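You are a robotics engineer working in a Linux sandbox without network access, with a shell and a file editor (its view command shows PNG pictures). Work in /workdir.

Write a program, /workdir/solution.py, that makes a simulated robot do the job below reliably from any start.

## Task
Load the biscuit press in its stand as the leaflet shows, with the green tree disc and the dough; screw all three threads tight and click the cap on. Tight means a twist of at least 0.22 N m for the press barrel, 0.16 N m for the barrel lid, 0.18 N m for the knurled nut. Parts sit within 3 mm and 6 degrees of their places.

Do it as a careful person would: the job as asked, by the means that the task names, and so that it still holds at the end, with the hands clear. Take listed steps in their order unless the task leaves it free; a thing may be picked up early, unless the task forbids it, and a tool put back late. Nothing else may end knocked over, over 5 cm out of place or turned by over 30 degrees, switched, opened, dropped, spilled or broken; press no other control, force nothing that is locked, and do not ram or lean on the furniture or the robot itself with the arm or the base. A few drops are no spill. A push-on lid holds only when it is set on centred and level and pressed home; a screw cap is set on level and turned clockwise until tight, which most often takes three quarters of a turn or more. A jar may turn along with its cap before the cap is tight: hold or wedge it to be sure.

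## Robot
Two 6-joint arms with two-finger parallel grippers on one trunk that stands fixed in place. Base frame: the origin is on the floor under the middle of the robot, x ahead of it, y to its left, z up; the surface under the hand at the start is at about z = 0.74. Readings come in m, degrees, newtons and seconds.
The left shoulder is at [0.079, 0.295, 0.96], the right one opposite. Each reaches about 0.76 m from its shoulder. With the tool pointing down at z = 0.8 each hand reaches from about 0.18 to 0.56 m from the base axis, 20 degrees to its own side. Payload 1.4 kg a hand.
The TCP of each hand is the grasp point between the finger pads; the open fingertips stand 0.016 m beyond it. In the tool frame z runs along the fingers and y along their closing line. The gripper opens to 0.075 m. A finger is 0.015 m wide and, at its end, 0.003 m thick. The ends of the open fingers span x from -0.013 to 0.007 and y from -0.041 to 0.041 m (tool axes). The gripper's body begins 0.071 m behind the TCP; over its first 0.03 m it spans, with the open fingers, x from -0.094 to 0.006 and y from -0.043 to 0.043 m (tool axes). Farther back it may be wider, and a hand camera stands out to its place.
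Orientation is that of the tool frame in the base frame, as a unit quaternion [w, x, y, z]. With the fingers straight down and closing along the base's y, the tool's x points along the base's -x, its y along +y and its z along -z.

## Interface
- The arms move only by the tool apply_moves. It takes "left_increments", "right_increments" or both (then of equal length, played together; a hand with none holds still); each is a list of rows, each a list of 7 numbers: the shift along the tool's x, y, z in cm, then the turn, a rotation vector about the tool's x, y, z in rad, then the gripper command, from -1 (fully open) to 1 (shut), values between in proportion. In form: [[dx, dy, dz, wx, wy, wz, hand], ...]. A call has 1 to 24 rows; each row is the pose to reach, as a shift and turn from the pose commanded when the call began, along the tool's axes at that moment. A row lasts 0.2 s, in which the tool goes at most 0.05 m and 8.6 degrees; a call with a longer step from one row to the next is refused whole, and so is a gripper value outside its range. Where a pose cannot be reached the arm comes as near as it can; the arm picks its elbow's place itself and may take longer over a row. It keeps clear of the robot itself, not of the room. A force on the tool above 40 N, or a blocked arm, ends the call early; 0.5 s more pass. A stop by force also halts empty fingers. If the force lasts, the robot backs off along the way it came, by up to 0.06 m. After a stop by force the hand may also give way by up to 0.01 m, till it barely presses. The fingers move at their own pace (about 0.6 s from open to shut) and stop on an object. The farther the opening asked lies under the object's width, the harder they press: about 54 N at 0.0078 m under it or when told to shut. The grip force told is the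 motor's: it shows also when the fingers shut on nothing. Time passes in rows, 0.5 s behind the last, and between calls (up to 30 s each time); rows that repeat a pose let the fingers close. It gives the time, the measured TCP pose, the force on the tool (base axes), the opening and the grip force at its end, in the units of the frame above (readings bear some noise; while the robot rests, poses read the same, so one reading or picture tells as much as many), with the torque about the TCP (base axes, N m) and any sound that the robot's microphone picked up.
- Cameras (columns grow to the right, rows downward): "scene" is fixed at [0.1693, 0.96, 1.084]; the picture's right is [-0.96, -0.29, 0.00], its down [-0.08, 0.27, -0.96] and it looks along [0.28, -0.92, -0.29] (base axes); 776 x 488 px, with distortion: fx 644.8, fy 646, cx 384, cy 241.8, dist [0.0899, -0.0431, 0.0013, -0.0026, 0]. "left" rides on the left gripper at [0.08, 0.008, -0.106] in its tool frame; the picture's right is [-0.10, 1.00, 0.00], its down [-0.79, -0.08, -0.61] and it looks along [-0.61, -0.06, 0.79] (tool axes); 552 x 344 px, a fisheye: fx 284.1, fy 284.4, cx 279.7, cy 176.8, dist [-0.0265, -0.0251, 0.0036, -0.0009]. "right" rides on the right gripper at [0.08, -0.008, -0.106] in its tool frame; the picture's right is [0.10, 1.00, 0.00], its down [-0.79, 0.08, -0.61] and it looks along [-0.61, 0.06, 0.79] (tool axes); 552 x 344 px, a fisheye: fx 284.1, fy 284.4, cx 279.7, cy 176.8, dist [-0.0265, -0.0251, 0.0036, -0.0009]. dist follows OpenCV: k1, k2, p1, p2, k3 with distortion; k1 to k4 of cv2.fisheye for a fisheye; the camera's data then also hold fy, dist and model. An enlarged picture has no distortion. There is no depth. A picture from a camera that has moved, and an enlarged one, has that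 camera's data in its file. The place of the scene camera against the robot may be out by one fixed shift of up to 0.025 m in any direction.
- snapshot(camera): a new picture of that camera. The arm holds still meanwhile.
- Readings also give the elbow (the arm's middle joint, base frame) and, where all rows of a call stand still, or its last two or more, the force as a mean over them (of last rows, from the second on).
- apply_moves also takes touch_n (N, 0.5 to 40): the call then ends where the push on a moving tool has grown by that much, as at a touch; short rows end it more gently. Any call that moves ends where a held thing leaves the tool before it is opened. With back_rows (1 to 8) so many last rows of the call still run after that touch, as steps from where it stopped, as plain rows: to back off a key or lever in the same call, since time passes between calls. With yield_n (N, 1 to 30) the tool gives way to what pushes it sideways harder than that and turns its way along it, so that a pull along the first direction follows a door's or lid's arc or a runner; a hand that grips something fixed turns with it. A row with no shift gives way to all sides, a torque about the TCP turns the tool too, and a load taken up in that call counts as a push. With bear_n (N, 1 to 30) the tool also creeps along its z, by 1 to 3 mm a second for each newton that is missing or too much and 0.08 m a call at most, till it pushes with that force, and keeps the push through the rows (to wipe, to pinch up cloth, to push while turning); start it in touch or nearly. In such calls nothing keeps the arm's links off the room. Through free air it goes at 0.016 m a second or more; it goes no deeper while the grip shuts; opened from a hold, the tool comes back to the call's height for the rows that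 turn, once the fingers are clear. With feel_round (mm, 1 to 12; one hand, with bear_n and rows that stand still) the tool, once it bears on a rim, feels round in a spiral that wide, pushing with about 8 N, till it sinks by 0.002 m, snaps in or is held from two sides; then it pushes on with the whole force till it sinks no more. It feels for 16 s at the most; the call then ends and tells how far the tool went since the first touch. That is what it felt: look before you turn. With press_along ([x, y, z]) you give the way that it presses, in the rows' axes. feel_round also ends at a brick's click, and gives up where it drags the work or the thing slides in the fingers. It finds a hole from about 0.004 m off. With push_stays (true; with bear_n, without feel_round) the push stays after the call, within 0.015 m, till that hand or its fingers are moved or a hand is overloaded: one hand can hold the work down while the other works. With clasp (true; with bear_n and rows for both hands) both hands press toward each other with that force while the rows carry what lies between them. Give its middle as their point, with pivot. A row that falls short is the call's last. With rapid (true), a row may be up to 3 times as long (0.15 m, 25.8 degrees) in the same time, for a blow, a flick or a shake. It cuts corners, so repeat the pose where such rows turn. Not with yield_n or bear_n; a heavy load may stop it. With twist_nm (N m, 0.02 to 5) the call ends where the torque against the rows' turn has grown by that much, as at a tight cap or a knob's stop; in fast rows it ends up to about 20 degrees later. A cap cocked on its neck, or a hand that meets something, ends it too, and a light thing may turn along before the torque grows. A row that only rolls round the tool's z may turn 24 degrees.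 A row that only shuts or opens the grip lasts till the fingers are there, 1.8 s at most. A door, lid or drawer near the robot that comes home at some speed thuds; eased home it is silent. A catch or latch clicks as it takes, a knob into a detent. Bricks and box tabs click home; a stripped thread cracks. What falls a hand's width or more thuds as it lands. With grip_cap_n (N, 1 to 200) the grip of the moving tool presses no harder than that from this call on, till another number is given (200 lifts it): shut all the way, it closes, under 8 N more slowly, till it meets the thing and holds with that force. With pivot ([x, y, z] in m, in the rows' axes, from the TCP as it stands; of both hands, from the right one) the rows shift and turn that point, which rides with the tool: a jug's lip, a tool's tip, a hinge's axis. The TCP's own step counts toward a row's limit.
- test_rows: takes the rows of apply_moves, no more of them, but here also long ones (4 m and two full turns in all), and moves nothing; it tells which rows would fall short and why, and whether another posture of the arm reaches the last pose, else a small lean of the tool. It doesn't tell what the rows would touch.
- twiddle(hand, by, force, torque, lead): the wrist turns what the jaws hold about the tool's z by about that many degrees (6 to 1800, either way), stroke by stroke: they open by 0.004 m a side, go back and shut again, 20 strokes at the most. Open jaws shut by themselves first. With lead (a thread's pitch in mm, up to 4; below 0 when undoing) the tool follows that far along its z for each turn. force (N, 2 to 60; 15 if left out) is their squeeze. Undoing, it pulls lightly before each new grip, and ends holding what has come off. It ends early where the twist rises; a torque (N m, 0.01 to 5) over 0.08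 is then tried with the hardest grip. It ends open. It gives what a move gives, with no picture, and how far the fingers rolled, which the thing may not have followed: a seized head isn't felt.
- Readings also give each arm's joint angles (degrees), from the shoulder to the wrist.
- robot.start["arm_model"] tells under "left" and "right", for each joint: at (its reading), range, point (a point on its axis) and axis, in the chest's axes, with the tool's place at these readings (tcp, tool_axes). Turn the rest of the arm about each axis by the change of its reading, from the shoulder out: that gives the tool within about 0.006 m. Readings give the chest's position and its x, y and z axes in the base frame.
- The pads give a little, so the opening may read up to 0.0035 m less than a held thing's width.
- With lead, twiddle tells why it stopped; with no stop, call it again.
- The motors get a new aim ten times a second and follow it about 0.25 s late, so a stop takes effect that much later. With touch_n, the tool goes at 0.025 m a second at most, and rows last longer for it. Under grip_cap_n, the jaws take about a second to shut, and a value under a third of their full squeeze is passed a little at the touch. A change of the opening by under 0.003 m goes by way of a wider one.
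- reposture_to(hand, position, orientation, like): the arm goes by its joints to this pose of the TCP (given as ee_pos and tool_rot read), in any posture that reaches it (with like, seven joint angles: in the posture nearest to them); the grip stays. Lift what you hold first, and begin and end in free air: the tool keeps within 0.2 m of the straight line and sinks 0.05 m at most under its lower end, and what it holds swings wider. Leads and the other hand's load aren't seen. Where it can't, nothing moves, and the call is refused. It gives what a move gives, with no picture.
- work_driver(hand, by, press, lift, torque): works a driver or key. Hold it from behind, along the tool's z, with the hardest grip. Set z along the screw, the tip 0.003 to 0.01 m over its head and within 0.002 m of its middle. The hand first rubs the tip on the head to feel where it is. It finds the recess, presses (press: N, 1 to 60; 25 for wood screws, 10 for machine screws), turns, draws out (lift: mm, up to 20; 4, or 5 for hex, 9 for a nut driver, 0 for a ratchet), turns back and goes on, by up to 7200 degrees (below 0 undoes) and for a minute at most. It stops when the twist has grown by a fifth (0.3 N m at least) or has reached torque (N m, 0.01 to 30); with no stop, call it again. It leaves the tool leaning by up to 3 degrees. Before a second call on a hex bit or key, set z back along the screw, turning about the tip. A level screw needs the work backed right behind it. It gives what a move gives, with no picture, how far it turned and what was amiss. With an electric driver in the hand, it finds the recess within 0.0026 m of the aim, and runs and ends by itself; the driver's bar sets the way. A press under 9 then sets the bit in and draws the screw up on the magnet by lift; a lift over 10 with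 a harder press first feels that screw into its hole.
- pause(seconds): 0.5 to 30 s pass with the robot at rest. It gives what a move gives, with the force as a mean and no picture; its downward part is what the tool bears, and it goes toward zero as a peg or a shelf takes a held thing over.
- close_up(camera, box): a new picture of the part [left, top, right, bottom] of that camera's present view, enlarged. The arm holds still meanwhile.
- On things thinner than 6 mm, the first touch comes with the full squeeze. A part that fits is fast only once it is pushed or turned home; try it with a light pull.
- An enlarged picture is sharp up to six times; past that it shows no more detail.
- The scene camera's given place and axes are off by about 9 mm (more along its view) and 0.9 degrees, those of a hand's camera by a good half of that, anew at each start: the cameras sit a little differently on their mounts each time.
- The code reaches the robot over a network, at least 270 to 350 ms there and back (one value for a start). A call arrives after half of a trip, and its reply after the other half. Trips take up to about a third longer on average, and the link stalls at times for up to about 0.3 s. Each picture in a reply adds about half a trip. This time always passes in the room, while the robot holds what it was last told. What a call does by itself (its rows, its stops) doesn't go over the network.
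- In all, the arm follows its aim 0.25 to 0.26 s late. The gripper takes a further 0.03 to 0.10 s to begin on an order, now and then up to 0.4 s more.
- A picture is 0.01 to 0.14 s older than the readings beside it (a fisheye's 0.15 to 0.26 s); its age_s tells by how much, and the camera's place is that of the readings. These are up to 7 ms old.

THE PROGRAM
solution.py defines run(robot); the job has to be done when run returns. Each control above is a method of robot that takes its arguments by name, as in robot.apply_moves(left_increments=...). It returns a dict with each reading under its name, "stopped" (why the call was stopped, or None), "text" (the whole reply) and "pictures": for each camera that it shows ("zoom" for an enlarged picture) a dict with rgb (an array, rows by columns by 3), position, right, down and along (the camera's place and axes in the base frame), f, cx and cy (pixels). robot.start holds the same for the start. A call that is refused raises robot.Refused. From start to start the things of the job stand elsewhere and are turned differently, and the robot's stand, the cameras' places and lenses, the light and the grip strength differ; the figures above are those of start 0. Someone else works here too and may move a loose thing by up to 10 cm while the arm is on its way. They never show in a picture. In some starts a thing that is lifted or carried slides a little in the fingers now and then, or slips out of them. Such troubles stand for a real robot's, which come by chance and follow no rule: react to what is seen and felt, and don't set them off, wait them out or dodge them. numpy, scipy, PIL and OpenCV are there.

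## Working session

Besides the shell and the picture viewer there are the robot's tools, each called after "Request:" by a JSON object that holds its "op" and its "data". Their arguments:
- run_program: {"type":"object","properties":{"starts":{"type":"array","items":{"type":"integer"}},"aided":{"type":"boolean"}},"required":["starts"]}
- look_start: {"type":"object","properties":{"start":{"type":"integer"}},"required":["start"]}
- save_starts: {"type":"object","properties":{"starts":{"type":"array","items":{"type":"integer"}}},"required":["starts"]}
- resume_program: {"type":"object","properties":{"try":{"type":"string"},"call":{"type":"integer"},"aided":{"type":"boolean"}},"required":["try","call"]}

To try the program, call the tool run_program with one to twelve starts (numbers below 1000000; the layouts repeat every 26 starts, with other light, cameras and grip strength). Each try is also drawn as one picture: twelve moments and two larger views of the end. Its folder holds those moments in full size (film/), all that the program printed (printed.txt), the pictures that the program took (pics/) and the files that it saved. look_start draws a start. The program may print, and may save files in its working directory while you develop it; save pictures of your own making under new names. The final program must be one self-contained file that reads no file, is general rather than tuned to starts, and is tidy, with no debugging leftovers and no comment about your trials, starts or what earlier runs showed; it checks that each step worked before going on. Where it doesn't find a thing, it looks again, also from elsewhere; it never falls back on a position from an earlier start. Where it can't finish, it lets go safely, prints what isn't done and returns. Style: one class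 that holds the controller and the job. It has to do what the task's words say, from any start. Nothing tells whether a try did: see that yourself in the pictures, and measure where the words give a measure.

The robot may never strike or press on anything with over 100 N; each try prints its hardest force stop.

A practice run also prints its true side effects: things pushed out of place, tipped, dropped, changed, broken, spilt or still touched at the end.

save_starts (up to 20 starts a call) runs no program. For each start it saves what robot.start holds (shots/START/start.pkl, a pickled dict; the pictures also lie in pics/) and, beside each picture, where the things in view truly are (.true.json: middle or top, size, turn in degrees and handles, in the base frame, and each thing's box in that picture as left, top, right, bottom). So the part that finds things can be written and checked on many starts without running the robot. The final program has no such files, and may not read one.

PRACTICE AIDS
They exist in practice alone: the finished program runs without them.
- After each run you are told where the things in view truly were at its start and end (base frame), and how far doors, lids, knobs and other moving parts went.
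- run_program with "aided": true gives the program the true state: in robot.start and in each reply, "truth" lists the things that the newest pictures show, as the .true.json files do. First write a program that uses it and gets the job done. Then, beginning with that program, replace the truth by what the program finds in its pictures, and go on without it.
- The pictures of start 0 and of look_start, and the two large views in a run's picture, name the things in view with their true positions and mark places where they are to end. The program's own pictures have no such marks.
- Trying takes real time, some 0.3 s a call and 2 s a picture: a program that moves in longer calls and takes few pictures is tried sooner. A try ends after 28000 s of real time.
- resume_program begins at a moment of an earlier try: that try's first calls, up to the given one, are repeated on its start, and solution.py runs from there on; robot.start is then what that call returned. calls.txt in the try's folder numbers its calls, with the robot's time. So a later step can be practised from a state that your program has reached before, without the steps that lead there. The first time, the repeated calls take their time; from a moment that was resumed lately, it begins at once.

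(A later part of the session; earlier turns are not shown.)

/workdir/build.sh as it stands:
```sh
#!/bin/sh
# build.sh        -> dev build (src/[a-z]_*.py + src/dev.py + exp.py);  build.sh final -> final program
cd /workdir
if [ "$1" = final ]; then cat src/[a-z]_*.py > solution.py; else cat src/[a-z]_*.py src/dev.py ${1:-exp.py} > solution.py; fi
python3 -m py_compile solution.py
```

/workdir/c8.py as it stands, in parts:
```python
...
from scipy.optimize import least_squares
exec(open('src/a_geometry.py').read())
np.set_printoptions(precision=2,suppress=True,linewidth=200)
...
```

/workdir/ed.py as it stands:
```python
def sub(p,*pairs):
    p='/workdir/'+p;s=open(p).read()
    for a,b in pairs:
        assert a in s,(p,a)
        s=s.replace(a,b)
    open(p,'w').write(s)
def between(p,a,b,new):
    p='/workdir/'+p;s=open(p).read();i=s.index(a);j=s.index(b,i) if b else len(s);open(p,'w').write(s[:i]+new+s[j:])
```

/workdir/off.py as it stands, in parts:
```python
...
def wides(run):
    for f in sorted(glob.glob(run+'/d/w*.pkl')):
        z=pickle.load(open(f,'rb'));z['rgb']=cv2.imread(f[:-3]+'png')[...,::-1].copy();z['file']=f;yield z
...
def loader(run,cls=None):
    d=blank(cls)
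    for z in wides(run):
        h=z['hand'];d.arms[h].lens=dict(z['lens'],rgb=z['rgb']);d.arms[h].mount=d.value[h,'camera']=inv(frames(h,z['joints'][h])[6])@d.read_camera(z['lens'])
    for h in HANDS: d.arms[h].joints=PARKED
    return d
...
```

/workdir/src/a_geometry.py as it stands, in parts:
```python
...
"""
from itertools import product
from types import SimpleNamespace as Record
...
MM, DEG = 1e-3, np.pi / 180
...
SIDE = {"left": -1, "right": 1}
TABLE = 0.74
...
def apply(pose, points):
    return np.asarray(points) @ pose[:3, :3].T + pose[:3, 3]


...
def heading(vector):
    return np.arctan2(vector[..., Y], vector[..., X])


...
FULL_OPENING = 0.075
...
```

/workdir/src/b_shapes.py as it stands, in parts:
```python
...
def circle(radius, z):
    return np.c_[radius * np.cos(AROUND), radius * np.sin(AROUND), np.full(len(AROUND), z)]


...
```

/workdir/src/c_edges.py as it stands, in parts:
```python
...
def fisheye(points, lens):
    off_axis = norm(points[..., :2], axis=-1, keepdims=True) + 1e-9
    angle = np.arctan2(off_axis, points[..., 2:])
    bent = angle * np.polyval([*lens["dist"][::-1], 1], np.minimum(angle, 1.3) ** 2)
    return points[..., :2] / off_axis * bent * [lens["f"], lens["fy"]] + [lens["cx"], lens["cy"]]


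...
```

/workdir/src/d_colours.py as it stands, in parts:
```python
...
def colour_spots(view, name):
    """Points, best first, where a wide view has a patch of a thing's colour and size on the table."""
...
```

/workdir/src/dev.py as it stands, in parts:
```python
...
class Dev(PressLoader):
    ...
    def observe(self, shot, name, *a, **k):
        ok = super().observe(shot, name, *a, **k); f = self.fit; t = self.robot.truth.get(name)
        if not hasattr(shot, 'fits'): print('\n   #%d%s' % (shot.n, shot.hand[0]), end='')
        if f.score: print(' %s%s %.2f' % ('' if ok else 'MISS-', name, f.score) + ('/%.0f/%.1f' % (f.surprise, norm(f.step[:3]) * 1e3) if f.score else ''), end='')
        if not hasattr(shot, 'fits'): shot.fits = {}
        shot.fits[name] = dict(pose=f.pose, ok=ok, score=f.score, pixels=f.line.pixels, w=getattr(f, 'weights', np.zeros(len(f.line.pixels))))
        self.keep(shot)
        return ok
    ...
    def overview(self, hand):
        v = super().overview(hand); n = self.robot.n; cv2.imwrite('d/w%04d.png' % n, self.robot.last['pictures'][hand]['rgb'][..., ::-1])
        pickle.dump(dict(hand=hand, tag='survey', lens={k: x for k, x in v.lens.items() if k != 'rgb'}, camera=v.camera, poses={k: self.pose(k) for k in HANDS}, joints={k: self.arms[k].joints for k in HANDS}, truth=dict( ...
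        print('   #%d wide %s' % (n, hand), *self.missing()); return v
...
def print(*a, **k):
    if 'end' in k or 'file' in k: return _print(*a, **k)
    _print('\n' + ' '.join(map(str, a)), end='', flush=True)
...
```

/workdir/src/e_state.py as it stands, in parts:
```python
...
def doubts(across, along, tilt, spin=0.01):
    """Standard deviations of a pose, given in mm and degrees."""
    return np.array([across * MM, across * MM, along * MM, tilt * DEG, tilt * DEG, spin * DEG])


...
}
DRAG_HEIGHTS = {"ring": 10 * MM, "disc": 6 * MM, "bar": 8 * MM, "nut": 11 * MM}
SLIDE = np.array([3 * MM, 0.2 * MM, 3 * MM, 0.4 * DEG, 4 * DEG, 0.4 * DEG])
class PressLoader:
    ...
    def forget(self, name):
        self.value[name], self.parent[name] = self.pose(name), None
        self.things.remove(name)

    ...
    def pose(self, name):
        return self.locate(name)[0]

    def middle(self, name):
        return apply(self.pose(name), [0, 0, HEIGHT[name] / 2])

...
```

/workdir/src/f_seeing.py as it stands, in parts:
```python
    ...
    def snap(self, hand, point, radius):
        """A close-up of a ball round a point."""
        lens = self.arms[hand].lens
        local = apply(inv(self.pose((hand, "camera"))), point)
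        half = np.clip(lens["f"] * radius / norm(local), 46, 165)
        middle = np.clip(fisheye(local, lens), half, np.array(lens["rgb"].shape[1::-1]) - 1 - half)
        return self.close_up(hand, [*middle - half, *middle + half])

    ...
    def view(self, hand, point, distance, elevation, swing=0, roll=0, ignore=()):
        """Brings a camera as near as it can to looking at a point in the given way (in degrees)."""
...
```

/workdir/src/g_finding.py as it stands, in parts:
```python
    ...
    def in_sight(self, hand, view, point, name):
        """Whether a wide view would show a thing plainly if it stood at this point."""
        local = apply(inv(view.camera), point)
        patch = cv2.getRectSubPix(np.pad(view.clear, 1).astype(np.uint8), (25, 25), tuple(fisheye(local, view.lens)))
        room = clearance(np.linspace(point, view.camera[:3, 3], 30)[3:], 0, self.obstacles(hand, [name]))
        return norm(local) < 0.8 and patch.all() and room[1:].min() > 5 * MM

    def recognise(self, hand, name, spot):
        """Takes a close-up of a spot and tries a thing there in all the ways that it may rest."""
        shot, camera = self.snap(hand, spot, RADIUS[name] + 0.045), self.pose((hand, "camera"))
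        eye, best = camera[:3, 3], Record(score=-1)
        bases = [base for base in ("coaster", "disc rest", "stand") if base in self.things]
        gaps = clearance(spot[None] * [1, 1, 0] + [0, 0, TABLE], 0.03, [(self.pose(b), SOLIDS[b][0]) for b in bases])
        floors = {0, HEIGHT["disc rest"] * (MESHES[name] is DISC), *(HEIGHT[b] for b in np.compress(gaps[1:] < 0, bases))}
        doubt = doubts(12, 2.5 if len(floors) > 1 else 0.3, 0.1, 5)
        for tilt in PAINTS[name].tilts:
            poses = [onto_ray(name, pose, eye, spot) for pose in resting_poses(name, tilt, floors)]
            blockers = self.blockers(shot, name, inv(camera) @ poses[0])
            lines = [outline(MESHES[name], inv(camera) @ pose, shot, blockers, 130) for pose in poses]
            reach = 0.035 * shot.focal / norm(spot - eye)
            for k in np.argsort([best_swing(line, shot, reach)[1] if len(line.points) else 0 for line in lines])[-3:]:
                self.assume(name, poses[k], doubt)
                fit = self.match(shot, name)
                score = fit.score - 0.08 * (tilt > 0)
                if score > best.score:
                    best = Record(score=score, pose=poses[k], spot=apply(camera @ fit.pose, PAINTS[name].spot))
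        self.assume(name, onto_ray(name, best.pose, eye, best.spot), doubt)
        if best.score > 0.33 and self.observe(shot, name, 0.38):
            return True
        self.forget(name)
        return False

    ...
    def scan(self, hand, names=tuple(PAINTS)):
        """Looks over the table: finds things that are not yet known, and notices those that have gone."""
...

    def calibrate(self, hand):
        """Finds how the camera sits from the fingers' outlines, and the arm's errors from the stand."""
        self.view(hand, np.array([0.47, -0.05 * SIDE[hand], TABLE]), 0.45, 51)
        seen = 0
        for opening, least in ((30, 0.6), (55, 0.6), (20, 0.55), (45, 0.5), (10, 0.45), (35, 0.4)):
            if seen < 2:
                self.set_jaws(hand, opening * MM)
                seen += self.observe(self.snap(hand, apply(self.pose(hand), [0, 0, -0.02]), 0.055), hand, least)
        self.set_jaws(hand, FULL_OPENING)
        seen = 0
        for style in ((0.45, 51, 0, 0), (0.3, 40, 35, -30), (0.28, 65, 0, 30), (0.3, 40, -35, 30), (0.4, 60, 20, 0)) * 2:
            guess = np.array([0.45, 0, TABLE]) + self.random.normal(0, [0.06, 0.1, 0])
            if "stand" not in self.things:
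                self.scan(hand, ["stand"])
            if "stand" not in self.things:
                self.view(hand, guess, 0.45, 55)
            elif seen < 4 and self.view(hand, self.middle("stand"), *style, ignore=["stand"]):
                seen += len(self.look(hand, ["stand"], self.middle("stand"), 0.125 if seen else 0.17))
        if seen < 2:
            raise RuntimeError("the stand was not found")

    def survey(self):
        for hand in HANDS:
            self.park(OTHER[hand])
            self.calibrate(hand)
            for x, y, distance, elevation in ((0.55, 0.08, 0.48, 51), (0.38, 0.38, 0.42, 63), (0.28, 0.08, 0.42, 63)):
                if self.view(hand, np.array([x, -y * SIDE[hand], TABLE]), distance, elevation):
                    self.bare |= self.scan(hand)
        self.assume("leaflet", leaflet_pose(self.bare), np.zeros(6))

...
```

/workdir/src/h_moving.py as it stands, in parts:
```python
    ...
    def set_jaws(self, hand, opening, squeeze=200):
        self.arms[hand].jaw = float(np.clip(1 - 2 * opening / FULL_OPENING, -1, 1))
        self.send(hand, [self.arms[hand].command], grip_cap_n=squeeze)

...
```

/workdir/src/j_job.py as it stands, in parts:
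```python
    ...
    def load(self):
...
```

View /workdir/v/a.png

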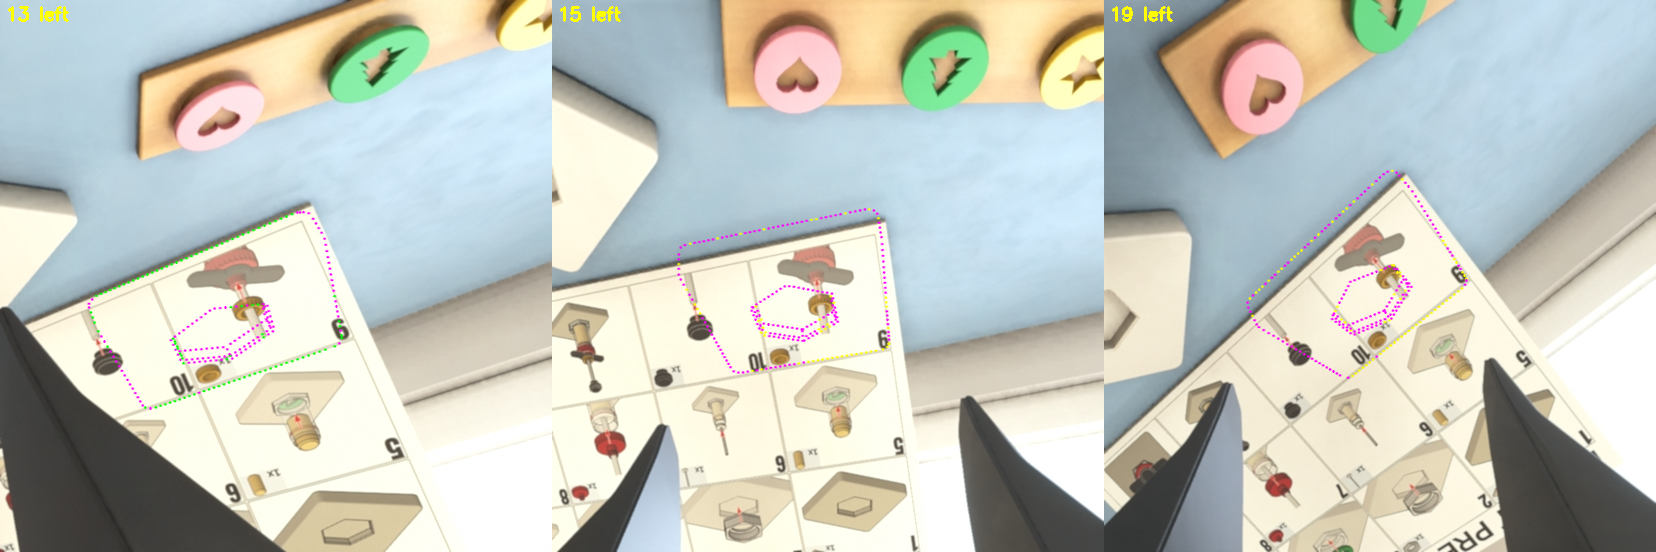

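View /workdir/runs/042_start102/d/w0011.png

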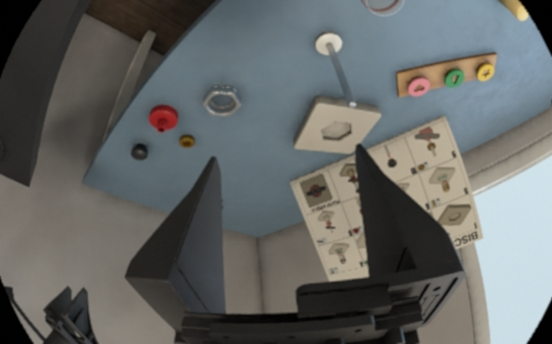

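```bash
cd /workdir && for r in runs/0[2-4]*; do [ -f $r/log.txt ] && echo $r $(grep -m6 -E "^ +#[0-9]+l (MISS-)?stand" $r/log.txt | cut -c1-45| tr '\n' ' '); done | grep "#1[0-9]l" | cut -c1-230; cat > c50.py <<'E'
from off import *
run='/workdir/runs/042_start102'
d=loader(run)
z=next(wides(run));h=z['hand'];d.arms[h].joints=z['joints'][h]
d.picture=lambda h,box=None:z['rgb']
v=d.overview(h);v.camera=z['camera']
for s in colour_spots(v,'stand'): print(s,d.in_sight(h,v,s,'stand'),fisheye(apply(inv(v.camera),s),v.lens))
print(v.hsv[105:150:6,330].round())
E
export OMP_NUM_THREADS=1 OPENBLAS_NUM_THREADS=1; python3 c50.py
```

```text
runs/023_start52 #9l stand 0.74/0/10.3 #11l stand 0.77/2/3.1 #13l stand 0.77/2/2.2 #15l stand 0.73/4/4.2
runs/023_start53 #9l stand 0.67/1/7.8 #11l stand 0.69/1/2.0 #13l stand 0.69/2/1.4 #15l stand 0.77/7/4.2
runs/023_start56 #9l stand 0.67/3/29.5 #11l stand 0.71/2/3.0 #13l stand 0.75/1/2.6 #15l stand 0.62/2/1.9
runs/024_start54 #9l stand 0.61/1/16.7 #11l stand 0.44/2/7.5 #13l stand 0.52/1/0.8 #15l stand 0.66/3/2.2
runs/024_start55 #9l stand 0.77/0/11.2 #11l stand 0.80/4/5.4 #13l stand 0.73/0/1.0 #15l stand 0.82/1/2.1
runs/024_start57 #9l stand 0.75/4/32.8 #11l stand 0.73/0/0.4 #13l stand 0.67/1/1.7 #15l stand 0.74/7/6.2
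runs/024_start58 #9l stand 0.68/2/31.5 #11l stand 0.74/1/1.7 #13l stand 0.67/4/2.9 #15l stand 0.75/2/2.3
runs/024_start59 #9l stand 0.50/2/41.3 #11l stand 0.40/13/9.7 #13l stand 0.42/5/4.1 #15l stand 0.60/6/3.7
runs/024_start60 #9l stand 0.79/2/35.6 #11l stand 0.75/2/4.1 #13l stand 0.78/3/2.9 #15l stand 0.78/2/3.2
runs/024_start61 #9l stand 0.77/2/32.6 #11l stand 0.67/1/2.6 #13l stand 0.68/5/3.6 #15l stand 0.76/6/5.8
runs/024_start62 #9l stand 0.45/1/15.9 #11l MISS-stand 0.37/1/3.3 #13l stand 0.74/5/5.9 #15l stand 0.57/2/2.5
runs/024_start63 #9l stand 0.48/3/12.3 #11l stand 0.82/3/1.8 #13l stand 0.61/0/0.9 #15l stand 0.66/4/2.7
runs/024_start64 #9l stand 0.76/0/3.9 #11l stand 0.82/1/2.7 #13l stand 0.77/4/5.2 #15l stand 0.77/3/3.7
runs/024_start65 #9l stand 0.73/1/22.4 #11l stand 0.77/5/4.4 #13l stand 0.72/1/0.6 #15l stand 0.80/7/5.1
runs/024_start66 #9l stand 0.78/0/6.9 #11l stand 0.78/2/2.2 #13l stand 0.78/0/1.2 #15l stand 0.70/7/5.9
runs/025_start67 #9l stand 0.58/2/28.8 #11l stand 0.68/1/2.5 #13l stand 0.63/4/4.3 #15l stand 0.70/2/3.4
runs/025_start68 #9l stand 0.70/1/19.2 #11l stand 0.54/3/5.7 #13l stand 0.67/3/3.7 #15l stand 0.64/5/3.9
runs/025_start69 #9l stand 0.61/1/32.7 #11l stand 0.42/1/3.8 #13l stand 0.58/7/5.4 #15l stand 0.65/4/2.5
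runs/025_start70 #9l stand 0.65/1/20.2 #11l stand 0.77/1/5.6 #13l stand 0.74/1/1.7 #15l stand 0.79/4/3.5
runs/025_start71 #9l stand 0.65/3/18.0 #11l stand 0.77/1/4.2 #13l stand 0.66/1/2.4 #15l stand 0.70/10/5.4
runs/025_start72 #9l stand 0.67/2/38.8 #11l stand 0.68/2/3.8 #13l stand 0.69/2/2.5 #15l stand 0.72/2/2.3
runs/025_start73 #9l stand 0.78/0/15.6 #11l stand 0.81/1/2.9 #13l stand 0.76/1/1.4 #15l stand 0.75/6/4.2
runs/025_start74 #9l stand 0.58/0/2.7 #11l stand 0.75/10/6.9 #13l stand 0.62/2/2.8 #15l stand 0.63/1/0.9
runs/025_start75 #9l stand 0.72/2/13.0 #11l stand 0.73/4/10.8 #13l stand 0.72/2/2.1 #15l stand 0.65/5/7.5
runs/025_start76 #9l stand 0.58/2/41.0 #11l stand 0.48/0/1.1 #13l stand 0.45/1/1.6 #15l stand 0.61/10/4.7
runs/025_start77 #9l stand 0.72/2/33.5 #11l stand 0.81/6/6.7 #13l stand 0.80/1/2.1 #15l stand 0.79/5/5.1
runs/027_start2 #9l stand 0.83/2/11.2 #11l stand 0.76/2/8.2 #13l stand 0.82/2/2.3 #15l stand 0.80/2/1.7 #17l stand 0.82/5/3.2 #102l stand 0.41/5/2.5 ring 0.61/2/1.6
runs/030_start1 #9l stand 0.72/2/2.7 #11l stand 0.76/2/5.0 #13l stand 0.73/1/1.9 #15l stand 0.71/4/2.9 #17l stand 0.79/1/0.6 #78l stand 0.45/6/2.3 ring 0.57/0/1.4
runs/031_start4 #9l stand 0.71/0/1.0 stand 0.71/0/1.0 #11l stand 0.75/4/2.4 #13l stand 0.78/9/6.2 #15l stand 0.80/7/4.0 #17l stand 0.75/2/1.6 #72l stand 0.55/6/2.5 ring 0.63/0/0.3 s1.3
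runs/033_start4 #12l stand 0.73/0/1.6 stand 0.73/0/1.6 #14l stand 0.74/8/3.0 #16l stand 0.82/10/8.0 #18l stand 0.79/3/2.4 #20l stand 0.70/3/1.7 #83l stand 0.70/1/0.6 ring 0.59/0/0.4 s2.8
runs/035_start30 #14l stand 0.67/0/1.4 stand 0.67/0/1.4 #16l stand 0.71/0/0.4 #18l stand 0.72/1/1.1 #20l stand 0.61/2/2.4 #22l stand 0.71/4/2.8 #79l stand 0.55/3/1.4 ring 0.54/0/0.5 s4.5
runs/036_start101 #12l stand 0.69/1/2.2 #14l stand 0.64/1/3.8 #16l stand 0.76/2/1.6 #18l stand 0.60/1/1.0 #20l stand 0.76/1/1.1
runs/036_start90 #12l stand 0.66/1/0.5 #14l stand 0.60/1/1.7 #16l stand 0.73/2/2.2 #18l stand 0.71/1/1.4 #20l stand 0.70/1/1.3 #90l stand 0.60/3/0.6 ring 0.47/0/0.4 s4.8
runs/039_start90 #12l stand 0.66/1/0.7 #14l stand 0.60/1/2.4 #16l stand 0.71/2/1.9 #18l stand 0.71/1/1.5 #20l stand 0.72/1/0.7
runs/042_start101 #12l stand 0.67/1/2.2 #14l stand 0.63/1/3.7 #16l stand 0.74/2/1.9 #18l stand 0.59/1/1.1 #20l stand 0.77/2/1.7 #123l stand 0.75/0/0.7 ring 0.53/3/5.1
runs/042_start102 #13l stand 0.41/0/0.4 stand 0.41/0/0.4 #15l MISS-stand 0.18/13/26.7 #17l MISS-stand 0.18/13/28.5 #19l MISS-stand 0.24/15/25.4 #21l MISS-stand 0.11/0/1.5 #23l MISS-stand 0.20/14/28.2Traceback (most recent call last):
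  File "/workdir/c50.py", line 6, in <module>
    v=d.overview(h);v.camera=z['camera']
  File "prog", line 949, in overview
IndexError: only integers, slices (`:`), ellipsis (`...`), numpy.newaxis (`None`) and integer or boolean arrays are valid indices
```

```bash
cd /workdir && sed -i "s/d.picture=lambda h,box=None:z\['rgb'\]/d.picture=lambda h,box=None:z/" c50.py; export OMP_NUM_THREADS=1 OPENBLAS_NUM_THREADS=1; python3 c50.py; sed -n 1,200p src/c_edges.py
```

```text
[0.57 0.06 0.76] True [333.07 126.21]
[0.74 0.2  0.76] True [424.54 143.5 ]
[[28. 13. 63.]
 [30. 16. 67.]
 [30. 15. 66.]
 [28. 15. 64.]
 [26. 15. 60.]
 [27. 15. 55.]
 [29. 14. 64.]
 [29. 14. 66.]]
# ----------------------------------------------------------------------- fitting meshes to edges

def project(points, shot):
    return points[..., :2] / points[..., 2:] * shot.focal + shot.centre


def fisheye(points, lens):
    off_axis = norm(points[..., :2], axis=-1, keepdims=True) + 1e-9
    angle = np.arctan2(off_axis, points[..., 2:])
    bent = angle * np.polyval([*lens["dist"][::-1], 1], np.minimum(angle, 1.3) ** 2)
    return points[..., :2] / off_axis * bent * [lens["f"], lens["fy"]] + [lens["cx"], lens["cy"]]


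def shadow_cones(mesh, pose):
    """For each face turned to the camera, the planes round the space that it hides."""
    corners = apply(pose, mesh.faces)
    planes = np.cross(corners[:, [1, 2, 0]], corners[:, [2, 0, 1]])
    volume = (planes[:, 0] * corners[:, 0]).sum(1)
    facing = volume < -1e-14
    return (planes[facing] / volume[facing, None, None]).transpose(1, 0, 2).astype(np.float32)


def hidden(points, cones):
    a, b, c = cones @ points.T.astype(np.float32)
    return ((a >= 0) & (b >= 0) & (c >= 0) & (a + b + c > 1 + 0.7 * MM / points[:, Z])).any(0)


def outline(mesh, pose, shot, blockers=None, count=260):
    """Points along the edges of a mesh that show in a shot, with their pixels and outward normals."""
    to_eye = inv(pose)[:3, 3] - mesh.edges[:, 0]
    one, other = (to_eye * mesh.one).sum(1) > 0, (to_eye * mesh.other).sum(1) > 0
    shown = np.flatnonzero((one != other) | (one & mesh.sharp))
    ends = apply(pose, mesh.edges[shown])
    ends[..., Z] = np.maximum(ends[..., Z], 0.02)
    along = np.diff(project(ends, shot), axis=1)[:, 0]
    length = norm(along, axis=1) + 1e-9
    total = np.cumsum(length)
    marks = np.arange(0.5, total[-1], max(2, total[-1] / count))
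    k = np.searchsorted(total, marks)
    share = ((total[k] - marks) / length[k])[:, None]
    points = ends[k, 0] * share + ends[k, 1] * (1 - share)
    pixels = project(points, shot)
    normals = along[k, ::-1] * [1, -1] / length[k, None]
    outward = project(points + 1e-4 * (mesh.one + mesh.other)[shown[k]] @ pose[:3, :3].T, shot) - pixels
    normals[(outward * normals).sum(1) < 0] *= -1
    aside = np.c_[normals, np.zeros(len(k))] * points[:, 2:] / shot.focal
    seen = ((pixels > 4) & (pixels < np.array(shot.image.shape[1::-1]) - 5)).all(1)
    seen[seen] = ~hidden((points + 0.4 * aside)[seen], shadow_cones(mesh, pose))
    for offset in (-3, 3) if blockers is not None else ():
        seen[seen] = ~hidden((points + offset * aside)[seen], blockers)
    return Record(points=apply(inv(pose), points[seen]), pixels=pixels[seen], normals=normals[seen])


def edge_peaks(image, line, reach):
    """Offsets and strengths of the four best edges across each point of an outline."""
    pitch = 0.5 if reach < 8 else 1
    offsets = np.arange(-reach - 1, reach + 1.01, pitch)
    profile = 0
    for slide in (-1.5, 0, 1.5):
        start = line.pixels + slide * line.normals[:, ::-1] * [1, -1]
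        pixels = (start[:, None] + offsets[:, None] * line.normals[:, None]).astype(np.float32)
        profile += cv2.remap(image, pixels, None, cv2.INTER_CUBIC, borderMode=cv2.BORDER_REPLICATE) / 3
    slope = norm(profile[:, 2:] - profile[:, :-2], axis=2) / (2 * pitch)
    before, middle, after = slope[:, :-2], slope[:, 1:-1], slope[:, 2:]
    strength = np.where((middle >= before) & (middle > after), middle, 0)
    place = offsets[2:-2] + pitch / 2 * (before - after) / np.minimum(before - 2 * middle + after, -1e-6)
    best = np.argsort(-strength, 1)[:, :4]
    return np.take_along_axis(place, best, 1), np.take_along_axis(strength, best, 1)


def edge_maps(shot, cell):
    """Coarse maps of how well an edge runs in each of eight directions."""
    if cell not in shot.maps:
        smooth = cv2.GaussianBlur(shot.image, (0, 0), 1)
        dx, dy = cv2.Sobel(smooth, -1, 1, 0) / 8, cv2.Sobel(smooth, -1, 0, 1) / 8
        xx, yy, xy = (dx * dx).sum(2), (dy * dy).sum(2), (dx * dy).sum(2)
        power = xx + yy + 1e-6
        shot.maps[cell] = []
        for angle in np.arange(8, dtype=np.float32) * np.pi / 4:
            match = np.clip(((xx - yy) * np.cos(angle) + 2 * xy * np.sin(angle)) / power, 0, 1)
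            score = cv2.dilate(match * match * match * power / (power + 36), np.ones((2 * cell + 1,) * 2))
            shot.maps[cell].append(cv2.GaussianBlur(score, (0, 0), 0.7 * cell)[::cell, ::cell].copy())
    return shot.maps[cell]


def best_swing(line, shot, reach):
    """The turn about the camera, up to so many pixels, that lays an outline best on the edges, and
    how well it lies then."""
    cell = 4
    cells = int(reach / cell) + 1
    size = 2 * cells + 1
    votes = np.zeros((size, size), np.float32)
    direction = np.round(heading(line.normals) / (np.pi / 8)).astype(int) % 8
    for k, score in enumerate(edge_maps(shot, cell)):
        score = np.pad(score, cells + 1)
        for x, y in np.round(line.pixels[direction == k] / cell).astype(int) + 1:
            votes += score[y:y + size, x:x + size]
    slide = (np.array(np.unravel_index(votes.argmax(), votes.shape))[::-1] - cells) * cell
    a, b = (np.append(line.pixels.mean(0) + offset - shot.centre, shot.focal) for offset in (0, slide))
    return as_pose([0, 0, 0, *np.cross(a, b) / norm(a) / norm(b)]), votes.max() / (len(direction) + 10)


def fit_edges(mesh, expected, spread, shot, blockers=None):
    """Fits a mesh near its expected pose in the camera's frame; spread is that pose's covariance.
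    Where that leaves much room, the best of several starts is taken."""
    best = Record(pose=expected, score=0, surprise=0, line=outline(mesh, expected, shot, blockers))
    if len(best.line.points) < 25:
        return best
    slopes = pixel_slopes(best.line, expected, shot)
    doubt = 3.5 * np.sqrt((slopes @ spread * slopes).sum(1).max())
    scale = MM * shot.focal / norm(expected[:3, 3])
    reaches = np.maximum([16, 8, 4, 3], 1.4 * scale)
    draws = np.random.default_rng(0).multivariate_normal(np.zeros(6), 2 * spread, 8)
    for tried, draw in enumerate(np.r_[np.zeros((2, 6)), np.c_[draws, -draws].reshape(-1, 6)][:int(doubt / 4) + 2]):
        pose = expected @ as_pose(draw)
        line = outline(mesh, pose, shot, blockers)
        if tried and len(line.points):
            pose = best_swing(line, shot, np.clip(doubt, 3.5 * scale, 250))[0] @ pose
        fit = refine(mesh, pose, expected, inv(spread), shot, blockers, reaches[int(doubt < 8):])
        if fit and fit.score - fit.surprise / 300 > best.score - best.surprise / 300:
            best = fit
        if best.score > 0.68:
            break
    return best


def refine(mesh, pose, expected, prior, shot, blockers, reaches):
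    """Draws a mesh's outline onto the edges within so many pixels, ever more narrowly."""
    for reach in reaches:
        line = outline(mesh, pose, shot, blockers)
        if len(line.points) < 25:
            return None
        places, strength = edge_peaks(shot.image, line, reach)
        quality = strength ** 2 / (strength ** 2 + 9) * np.sqrt(strength / (strength.max(1, keepdims=True) + 1e-6))
        for width in reach * np.array([0.7, 0.5, 0.35, 0.25, 0.2, 0.2]):
            moved = ((project(apply(pose, line.points), shot) - line.pixels) * line.normals).sum(1)
            misses = places - moved[:, None]
            weights = quality / (1 + (misses / width) ** 2) ** 2
            chosen = np.arange(len(moved)), weights.argmax(1)
            slopes = pixel_slopes(line, pose, shot)
            weighted = slopes.T * weights[chosen] * 0.2 / width ** 2
            pull = weighted @ misses[chosen] - prior @ as_step(inv(expected) @ pose)
            pose = pose @ as_pose(np.linalg.solve(weighted @ slopes + prior, pull))
    step = as_step(inv(expected) @ pose)
    return Record(pose=pose, score=weights[chosen].mean(), line=line, weights=weights[chosen], step=step,
                  information=weighted @ slopes, surprise=step @ prior @ step)


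def pixel_slopes(line, pose, shot):
    """How far each outline point moves along its normal, in pixels, for a small step of the pose."""
    points = apply(pose, line.points)
    slope = np.c_[line.normals, -(line.normals * points[:, :2]).sum(1) / points[:, Z]] * shot.focal / points[:, 2:]
    slope = slope @ pose[:3, :3]
    return np.c_[slope, np.cross(line.points, slope)]
```

```bash
cd /workdir && ls runs/042_start102/pics | head -40; cat runs/042_start102/calls.txt | cut -c1-200 | head -16; cat runs/042_start102/pics/*12*.json | head -40
```

```text
000_left.json
000_left.png
000_right.json
000_right.png
000_scene.json
000_scene.png
002_left.json
002_left.png
003_right.json
003_right.png
008_zoom.json
008_zoom.png
011_zoom.json
011_zoom.png
013_left.json
013_left.png
014_zoom.json
014_zoom.png
015_zoom.json
015_zoom.png
018_zoom.json
018_zoom.png
020_zoom.json
020_zoom.png
023_zoom.json
023_zoom.png
025_zoom.json
025_zoom.png
028_zoom.json
028_zoom.png
030_zoom.json
030_zoom.png
033_zoom.json
033_zoom.png
035_zoom.json
035_zoom.png
038_zoom.json
038_zoom.png
041_zoom.json
041_zoom.png
1 1.7 s pause
2 2.0 s snapshot
3 2.5 s snapshot
4 5.6 s apply_moves
5 8.3 s apply_moves
6 9.7 s apply_moves
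7 10.1 s close_up
8 11.6 s apply_moves
9 11.9 s close_up
10 13.4 s apply_moves
11 13.7 s snapshot
12 14.3 s close_up
13 15.8 s close_up
14 20.6 s apply_moves
15 21.0 s close_up
16 24.7 s apply_movescat: 'runs/042_start102/pics/*12*.json': No such file or directory
```

```bash
cd /workdir && cat > c50.py <<'E'
from off import *
import json
run='/workdir/runs/042_start102'
d=loader(run)
z=next(wides(run));h=z['hand'];d.arms[h].joints=z['joints'][h]
d.value[h,'camera']=inv(d.pose(h))@z['camera']
j=json.load(open(run+'/pics/014_zoom.json'));j['rgb']=cv2.imread(run+'/pics/014_zoom.png')[...,::-1].copy()
d.picture=lambda h,box=None:z if box is None else j
v=d.overview(h)
s=colour_spots(v,'stand')[0]
m=d.match;ims=[]
def match(shot,n):
    f=m(shot,n);print(f.score,f.surprise,heading(d.pose(n)[:,0])/DEG,f.step*U,heading((z['camera']@f.pose)[:,0])/DEG)
    im=j['rgb'][...,::-1].copy()
    for p,w in zip(f.line.pixels,f.weights): cv2.circle(im,tuple(p.round().astype(int)),1,(0,255,0) if w>.5 else (255,0,255),-1)
    ims.append(im);return f
d.match=match
print(d.recognise(h,'stand',s))
cv2.imwrite('v/a.png',np.hstack(ims))
E
export OMP_NUM_THREADS=1 OPENBLAS_NUM_THREADS=1; python3 c50.py
```

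```text
0.23928206007667147 1.7078624186894902 50.0 [ 9.4  -7.27 -2.76  1.28 -2.53 -4.09] 45.88336018446744
0.22456317885256316 2.38770209181765 130.0 [-15.48 -21.64  25.1   -2.74   2.83   3.55] 133.4840240982977
0.3034253154197116 10.799464929093144 40.0 [ 17.37 -26.04 -16.07   3.15  -0.79   2.01] 41.98411575036877
False
```

View /workdir/v/a.png

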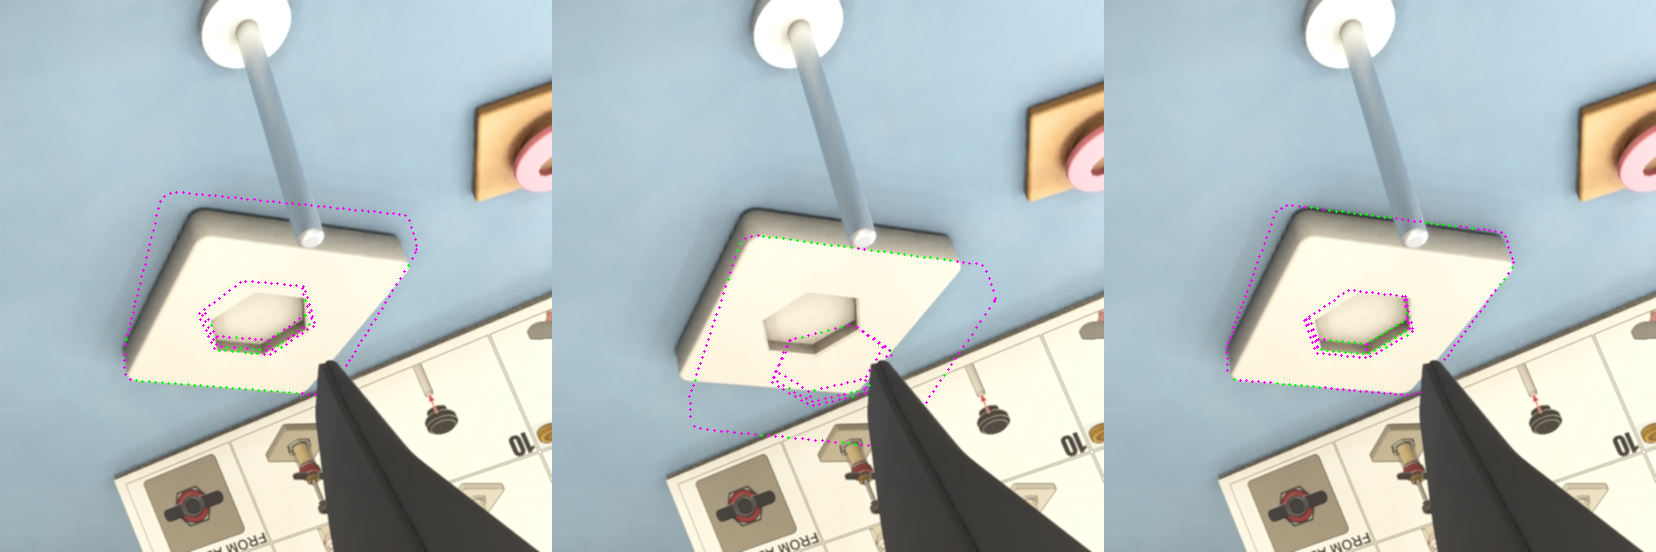

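```bash
cd /workdir && cp -r src old/src_2010 && cat > /tmp/p.py <<'E'
from ed import *
sub('src/c_edges.py',
("""    reaches = np.maximum([16, 8, 4, 3], 1.4 * scale)
""","""    reaches = np.maximum([28, 20] * (doubt > 100) + [16] * (doubt > 8) + [8, 4, 3], 1.4 * scale)
"""),
("    doubt = 3.5 * np.sqrt((slopes @ spread * slopes).sum(1).max())","    doubt = 3.5 * float(np.sqrt((slopes @ spread * slopes).sum(1).max()))"),
("blockers, reaches[int(doubt < 8):])","blockers, reaches)"))
E
PYTHONPATH=. python3 /tmp/p.py; export OMP_NUM_THREADS=1 OPENBLAS_NUM_THREADS=1; time python3 c50.py
```

```text
0.2261536100169436 1.964510397094404 50.0 [ 9.62 -8.84 -3.93  1.36 -2.56 -4.03] 45.935159650848924
0.22713142191624344 2.408556742311614 130.0 [-15.44 -21.7   25.1   -2.78   2.79   3.6 ] 133.53368288011322
0.34032580434272824 10.66279254557433 40.0 [ 17.01 -25.68 -15.68   3.24  -0.86   1.94] 41.91017619419704
0.35357806298589123 7.090133384526052 40.0 [ 11.37 -18.36 -18.15   2.78   0.15   1.19] 41.197532793614265
False
real	0m3.092s
user	0m2.884s
sys	0m0.075s
```

```bash
cd /workdir && cat > /tmp/p.py <<'E'
from ed import *
sub('src/g_finding.py',
("doubts(12, 2.5 if","doubts(50 if name == \"stand\" else 12, 2.5 if"))
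E
PYTHONPATH=. python3 /tmp/p.py; export OMP_NUM_THREADS=1 OPENBLAS_NUM_THREADS=1; time python3 c50.py; cp src/c_edges.py /tmp/c_new.py; cp old/src_2010/c_edges.py src/; time python3 c50.py
```

```text
0.5177728768980523 7.505873779375382 50.0 [ 22.42 -37.56 -24.28   2.89   2.84 -11.19] 38.87625680927433
0.4719058028083948 4.02725994189414 130.0 [-31.16 -23.71 -21.43   3.87  -2.18  -2.15] 127.77396214821515
0.47424385639786176 4.038598007403754 40.0 [ 23.72 -31.22 -21.4    2.16   3.89  -2.17] 37.90213840674175
0.5461541292493588 6.956086776120493 50.0 [ 12.65 -27.02 -24.73   2.93   2.95 -11.32] 38.74595350492858
0.5376347448143961 0.2650161469933087 41.62673871618245 [ 1.57  2.67  2.35  0.17 -0.04 -0.11] 38.58757688184749
True
0.5115473455362128 7.4795688626045616 50.0 [ 22.26 -37.39 -24.11   2.92   2.84 -11.2 ] 38.87026079706655
0.47703166773827127 3.8939786020723757 130.0 [-34.39 -24.57 -23.07   3.36  -2.87  -1.7 ] 128.21416666691897
0.561773861960975 3.7823460191564218 40.0 [ 24.98 -34.75 -23.48   2.8    3.34  -1.61] 38.47485171098014
0.5610090445086222 3.1497988673537214 40.0 [ 14.6  -25.09 -24.09   2.78   3.33  -1.6 ] 38.48193042689134
0.6847676910944425 0.15235240283227602 38.525518113980034 [ 3.47 -2.73 -0.56 -0.5   0.59 -0.61] 37.82965130162415
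True
real	0m3.921s
user	0m3.120s
sys	0m0.191s

real	0m2.083s
user	0m1.928s
sys	0m0.070s
```

```bash
cd /workdir && head -20 src/a_geometry.py && cat > /tmp/p.py <<'E'
from ed import *
between('src/g_finding.py','    def calibrate(','    def survey(','''    def study_fingers(self, hand):
        """Finds how a camera sits on its hand from the fingers' outlines."""
        seen = 0
        for opening, least in ((30, 0.6), (55, 0.6), (20, 0.55), (45, 0.5), (10, 0.45), (35, 0.4)):
            if seen < 2:
                self.set_jaws(hand, opening * MM)
                seen += self.observe(self.snap(hand, apply(self.pose(hand), [0, 0, -0.02]), 0.055), hand, least)
        self.set_jaws(hand, FULL_OPENING)

    def study_stand(self, hand, least):
        """Looks at the stand from several sides; false unless it fits ever better."""
        seen = missed = 0
        for style in cycle(STAND_VIEWS):
            if self.view(hand, self.middle("stand"), *style, ignore=["stand"]):
                shot = self.snap(hand, self.middle("stand"), 0.125 if seen else 0.17)
                seen += self.observe(shot, "stand", least + 0.04 * seen)
            missed += 1
            if seen == 4 or missed > 2 * seen + 1:
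                return seen == 4

    def calibrate(self, hand):
        """Finds an arm's errors from the stand, starting over from elsewhere if the views do not agree."""
        self.view(hand, np.array([0.47, -0.05 * SIDE[hand], TABLE]), 0.45, 51)
        self.study_fingers(hand)
        before = deepcopy((self.value, self.spread, self.slot, self.things))
        for tried in range(8):
            if "stand" not in self.things:
                self.scan(hand, ["stand"])
            if "stand" in self.things and self.study_stand(hand, 0.38 - 0.01 * tried):
                return
            self.value, self.spread, self.slot, self.things = deepcopy(before)
            if tried and "stand" in self.things:
                self.forget("stand")
            self.view(hand, np.array([0.48, 0, TABLE]) + self.random.normal(0, [0.06, 0.1, 0]), 0.45, 55)
        raise RuntimeError("the stand was not found")

''')
sub('src/g_finding.py',("        seen = missed = 0\n        for style in cycle(STAND_VIEWS):","        seen = 0\n        for tried, style in enumerate(cycle(STAND_VIEWS)):"),
("            missed += 1\n            if seen == 4 or missed > 2 * seen + 1:","            if seen == 4 or tried > 2 * seen:"))
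sub('src/e_state.py',("DRAG_HEIGHTS = ","STAND_VIEWS = ((0.45, 51, 0, 0), (0.3, 40, 35, -30), (0.28, 65, 0, 30), (0.3, 40, -35, 30), (0.4, 60, 20, 0))\nDRAG_HEIGHTS = "))
sub('src/a_geometry.py',("from itertools import product","from copy import deepcopy\nfrom itertools import cycle, product"))
E
PYTHONPATH=. python3 /tmp/p.py; ./build.sh; grep -n "def survey" -B28 src/g_finding.py | head -50
```

```text
"""Loads the biscuit press: ring, tree disc, barrel, dough, plunger, lid, finger bar, nut and cap.

Every part has a small mesh whose edges are fitted to close-ups from the hand cameras. One Kalman
filter turns these fits into the places of the parts and the errors of both arms. One hand works
while the other watches from the side. Lengths are in metres unless said otherwise, angles in
radians, and poses are 4 x 4 matrices (or stacks of them).
"""
from itertools import product
from types import SimpleNamespace as Record

import cv2
import numpy as np
from numpy.linalg import inv, norm
from scipy.spatial.transform import Rotation

MM, DEG = 1e-3, np.pi / 180
X, Y, Z = range(3)
HANDS = ("left", "right")
OTHER = {"left": "right", "right": "left"}
SIDE = {"left": -1, "right": 1}
82-        self.set_jaws(hand, FULL_OPENING)
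83-
84-    def study_stand(self, hand, least):
85-        """Looks at the stand from several sides; false unless it fits ever better."""
86-        seen = 0
87-        for tried, style in enumerate(cycle(STAND_VIEWS)):
88-            if self.view(hand, self.middle("stand"), *style, ignore=["stand"]):
89-                shot = self.snap(hand, self.middle("stand"), 0.125 if seen else 0.17)
90-                seen += self.observe(shot, "stand", least + 0.04 * seen)
91-            if seen == 4 or tried > 2 * seen:
92-                return seen == 4
93-
94-    def calibrate(self, hand):
95-        """Finds an arm's errors from the stand, starting over from elsewhere if the views do not agree."""
96-        self.view(hand, np.array([0.47, -0.05 * SIDE[hand], TABLE]), 0.45, 51)
97-        self.study_fingers(hand)
98-        before = deepcopy((self.value, self.spread, self.slot, self.things))
99-        for tried in range(8):
100-            if "stand" not in self.things:
101-                self.scan(hand, ["stand"])
102-            if "stand" in self.things and self.study_stand(hand, 0.38 - 0.01 * tried):
103-                return
104-            self.value, self.spread, self.slot, self.things = deepcopy(before)
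105-            if tried and "stand" in self.things:
106-                self.forget("stand")
107-            self.view(hand, np.array([0.48, 0, TABLE]) + self.random.normal(0, [0.06, 0.1, 0]), 0.45, 55)
108-        raise RuntimeError("the stand was not found")
109-
110:    def survey(self):
```

Request:
{"op": "run_program", "data": {"starts": [102], "aided": true}}

```text
start 102: the program ran to its end; ended at 1201 s after 590 calls; force stops 0; side effects: none; picture: runs/043_start102/film.png
truly, at the start (base frame, m): filling stand middle [0.634, 0.028, 0.752], turned 34.0 degrees; disc ring middle [0.431, -0.069, 0.749], turned 37.0 degrees; tree disc middle [0.659, 0.283, 0.76], turned -110.0 degrees; chilled dough roll middle [0.531, 0.445, 0.772], turned 172.0 degrees; press plunger middle [0.463, 0.125, 0.807], turned -102.0 degrees; finger bar middle [0.672, -0.389, 0.744], turned -39.0 degrees; press barrel middle [0.392, 0.225, 0.785], turned 14.0 degrees; barrel lid middle [0.376, -0.171, 0.757], turned 10.0 degrees; knurled nut middle [0.452, -0.203, 0.746], turned 63.0 degrees; push cap middle [0.385, -0.29, 0.753], turned 115.0 degrees; dough coaster middle [0.45, 0.375, 0.743], turned -90.0 degrees; heart disc middle [0.632, 0.209, 0.76], turned -110.0 degrees; disc rest middle [0.659, 0.283, 0.749], turned -110.0 degrees; star disc middle [0.685, 0.356, 0.76], turned -110.0 degrees
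truly, at the end (base frame, m): filling stand middle [0.633, 0.028, 0.752], turned 34.0 degrees; disc ring middle [0.634, 0.028, 0.763], turned 32.0 degrees; chilled dough roll middle [0.632, 0.03, 0.795], turned 145.0 degrees; press plunger middle [0.634, 0.028, 0.895], turned -112.0 degrees; finger bar middle [0.634, 0.028, 0.863], turned -55.0 degrees; press barrel middle [0.634, 0.028, 0.808], turned 144.0 degrees; barrel lid middle [0.634, 0.028, 0.861], turned -138.0 degrees; knurled nut middle [0.558, -0.123, 0.746], turned 68.0 degrees; push cap middle [0.385, -0.29, 0.753], turned 115.0 degrees; dough coaster middle [0.45, 0.375, 0.743], turned -90.0 degrees
calls 590 pics 157 real 1024 in calls 924
```

```bash
cd /workdir; ./lq; ./lg | sed -n '/checkpoint nut /,$p' | cut -c1-220
```

```text
 #11 wide left stand ring disc barrel dough plunger lid bar nut cap
 #22 wide left ring disc barrel dough plunger lid bar nut cap
 #35 wide left barrel bar
 #41 wide left bar
 #61 wide right bar
== checkpoint ring call 66 time 115.5 real 105
PICK ring right cost 3.5 pitch 49 at [433.69 -69.46 740.05] tilt 0 
 #80 apply_moves stopped in row 15 (right hand): the held thing left the tool; the commanded pose is now the measured one 
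Trying again: the ring slipped out of the fingers.
 #85 wide right ring
 #91 wide left ring
PICK ring right cost 3.5 pitch 49 at [533.65 -3.13 740.01] tilt 0 
LOWER ring stand True [0.2 -0.6 9.6] true [0. 0.] [-0.3 -0.1 3.4] lean 0.1 grip [0.4 0.1 -0.6 0.2 0. -0.2] [1.5, -0.4, 0.4]
>> ring foot [-0.5 -0.2 13.9] lean 0.2 yaw 0.1 stand [635.5 27.7] 34.0 TRUE [-1. 0. 14.] 34.0 0 [0.634, 0.028] 34.0
== checkpoint disc call 123 time 224.5 real 185
PICK disc left cost 4.1 pitch 45 at [660.74 283.21 757.78] tilt 0 
LOWER disc ring False [0.2 0. 7.3] true [1. 1.] [1.6 1. 2.1] lean 0.3 grip [-0.4 -0.1 -0.8 0.7 0.4 -0.7] [-4.8, 2.2, 1.4]
LOWER disc ring True [-0.3 -0.2 4.5] true [1. 1.] [1.8 0.6 2. ] lean 0.4 grip [-0.3 -0.1 -0.7 0.7 0.2 -0.8] [-4.6, 2.3, 0.8]
>> disc foot [0.4 -0.7 17.8] lean 0.2 yaw 0.1 stand [635.2 27.5] 34.0 TRUE [0. 0. 17.5] -137.0 0 [0.634, 0.028] 34.0
== checkpoint barrel call 165 time 303.9 real 252
PICK barrel right cost 0.0 pitch 50 at [392.91 225.52 740.02] tilt 0 
LOWER barrel ring True [-0.2 0.6 4.7] true [0. 1.] [0.4 1. 0.3] lean 0.1 grip [-1.3 -0.4 1. 0.1 -1.1 0.2] [-2.5, -1.6, 0.2]
 #279 twist 0.15 0.25 0.42 0.50 0.69
>> barrel foot [0.4 0.2 22.7] lean 0.1 yaw 0.1 stand [634.8 27.4] 33.9 TRUE [-1. 0. 23.] 145.0 0 [0.634, 0.028] 34.0
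== checkpoint dough call 289 time 547.9 real 465
PICK dough left cost 0.8 pitch 55 at [532.61 446.45 739.96] tilt 0 
LOWER dough barrel True [0.4 0.9 48. ] true [-2. 2.] [-0.2 1.7 -6.2] lean 0.4 grip [-0.7 0.1 0.5 -0.2 -0.3 0.1] [-1.7, 0.6, -1.6]
>> dough foot [-0.5 1.8 23.1] lean 0.4 yaw 0.3 stand [634.7 27.5] 34.0 TRUE [-2. 2. 22.5] 148.0 0 [0.634, 0.028] 34.0
== checkpoint plunger call 327 time 633.6 real 523
PICK plunger left cost 0.0 pitch 55 at [468.2 123.39 739.99] tilt 0 
LOWER plunger barrel True [-0.9 -0.7 25.9] true [-1. 1.] [0.7 -0.3 -0.9] lean 0.3 grip [0.9 0.1 -3.1 0.2 0.7 0.1] [-1.9, 1.4, -1.6]
>> plunger foot [0.8 0. 88.8] lean 0.1 yaw -0.0 stand [634.8 27.8] 34.0 TRUE [0. 1. 87.5] -109.0 0 [0.634, 0.028] 34.0
== checkpoint lid call 367 time 716.6 real 594
PICK lid left cost 2.1 pitch 56 at [377.46 -171.21 740.05] tilt 0 
LOWER lid plunger True [-0.6 -0.5 101.7] true [-1. 0.] [-0.3 -0.5 0.9] lean 0.6 grip [-0. -0. 0.2 0. 0.1 -0.1] [0.0, 0.2, 0.5]
LOWER lid barrel True [0. 0.3 3.7] true [-1. 1.] [-0. 0.3 1.5] lean 0.1 grip [0.1 0. -0.1 0. 0.1 -0.1] [0.3, -0.2, 1.1]
 #465 twist -0.05 0.16 0.27 0.33 0.29 0.42 0.72
>> lid foot [0. -0.3 103.3] lean 0.2 yaw 0.2 stand [635.4 28.2] 33.8 TRUE [0. 0. 103.5] -139.0 0 [0.633, 0.028] 34.0
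== checkpoint bar call 478 time 954.8 real 835
PICK bar right cost 19.2 pitch 51 at [672.46 -389.61 739.97] tilt 0 VIA [0.52 0.26]
PICK bar left cost 13.0 pitch 51 at [521. 276.15 740. ] tilt 0 
LOWER bar plunger True [-0.2 -0.9 77.9] true [1. -1.] [-1.2 -0.1 -2.1] lean 0.6 grip [-7.3 0.2 -5.5 0.1 0.8 -0.5] [2.5, -1.2, 1.0]
LOWER bar lid True [0.1 0.7 21.9] true [1. 0.] [0.6 1.2 0.1] lean 0.4 grip [-1. 0.2 0.6 0.4 1. -0.9] [-1.5, 0.8, 0.5]
>> bar foot [0.4 0. 118.2] lean 1.3 yaw 91.1 stand [634.9 24.5] 33.7 TRUE [1. 0. 118.5] -55.0 0 [0.633, 0.028] 34.0
== checkpoint nut call 557 time 1132.7 real 985
PICK nut left cost 10.7 pitch 51 at [451.87 -206.72 740.02] tilt 0 
Trying again: the left hand found no free way.
Trying again: the left hand found no free way.
Trying again: the left hand found no free way.
Trying again: the left hand found no free way.
Trying again: the left hand found no free way.
Trying again: the left hand found no free way.
Trying again: the left hand found no free way.
Stopped: the nut could not be put in its place. Not done: nut, cap.

== checkpoint nut call 557 time 1132.7 real 985
   #560r nut 0.79/0/0.7
   #561 wide right
   #562r star 0.88/1/2.7
PICK nut left cost 10.7 pitch 51 at [ 451.87 -206.72  740.02] tilt 0 
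   #566l nut 0.79/1/1.4
   #569l nut 0.82/1/1.3 s2.5
   width 0.0307 52.8
== checkpoint nut_held call 573 time 1169.8 real 1006
Trying again: the left hand found no free way.
== checkpoint nut_held call 574 time 1171.3 real 1007
Trying again: the left hand found no free way.
== checkpoint nut_held call 575 time 1172.8 real 1008
Trying again: the left hand found no free way.
== checkpoint nut_held call 576 time 1174.2 real 1009
Trying again: the left hand found no free way.
== checkpoint nut_held call 577 time 1175.7 real 1010
Trying again: the left hand found no free way.
== checkpoint nut_held call 578 time 1177.2 real 1011
Trying again: the left hand found no free way.
== checkpoint nut_held call 579 time 1178.7 real 1012
Trying again: the left hand found no free way.
Stopped: the nut could not be put in its place. Not done: nut, cap.
   #583l nut 0.76/0/1.0
```

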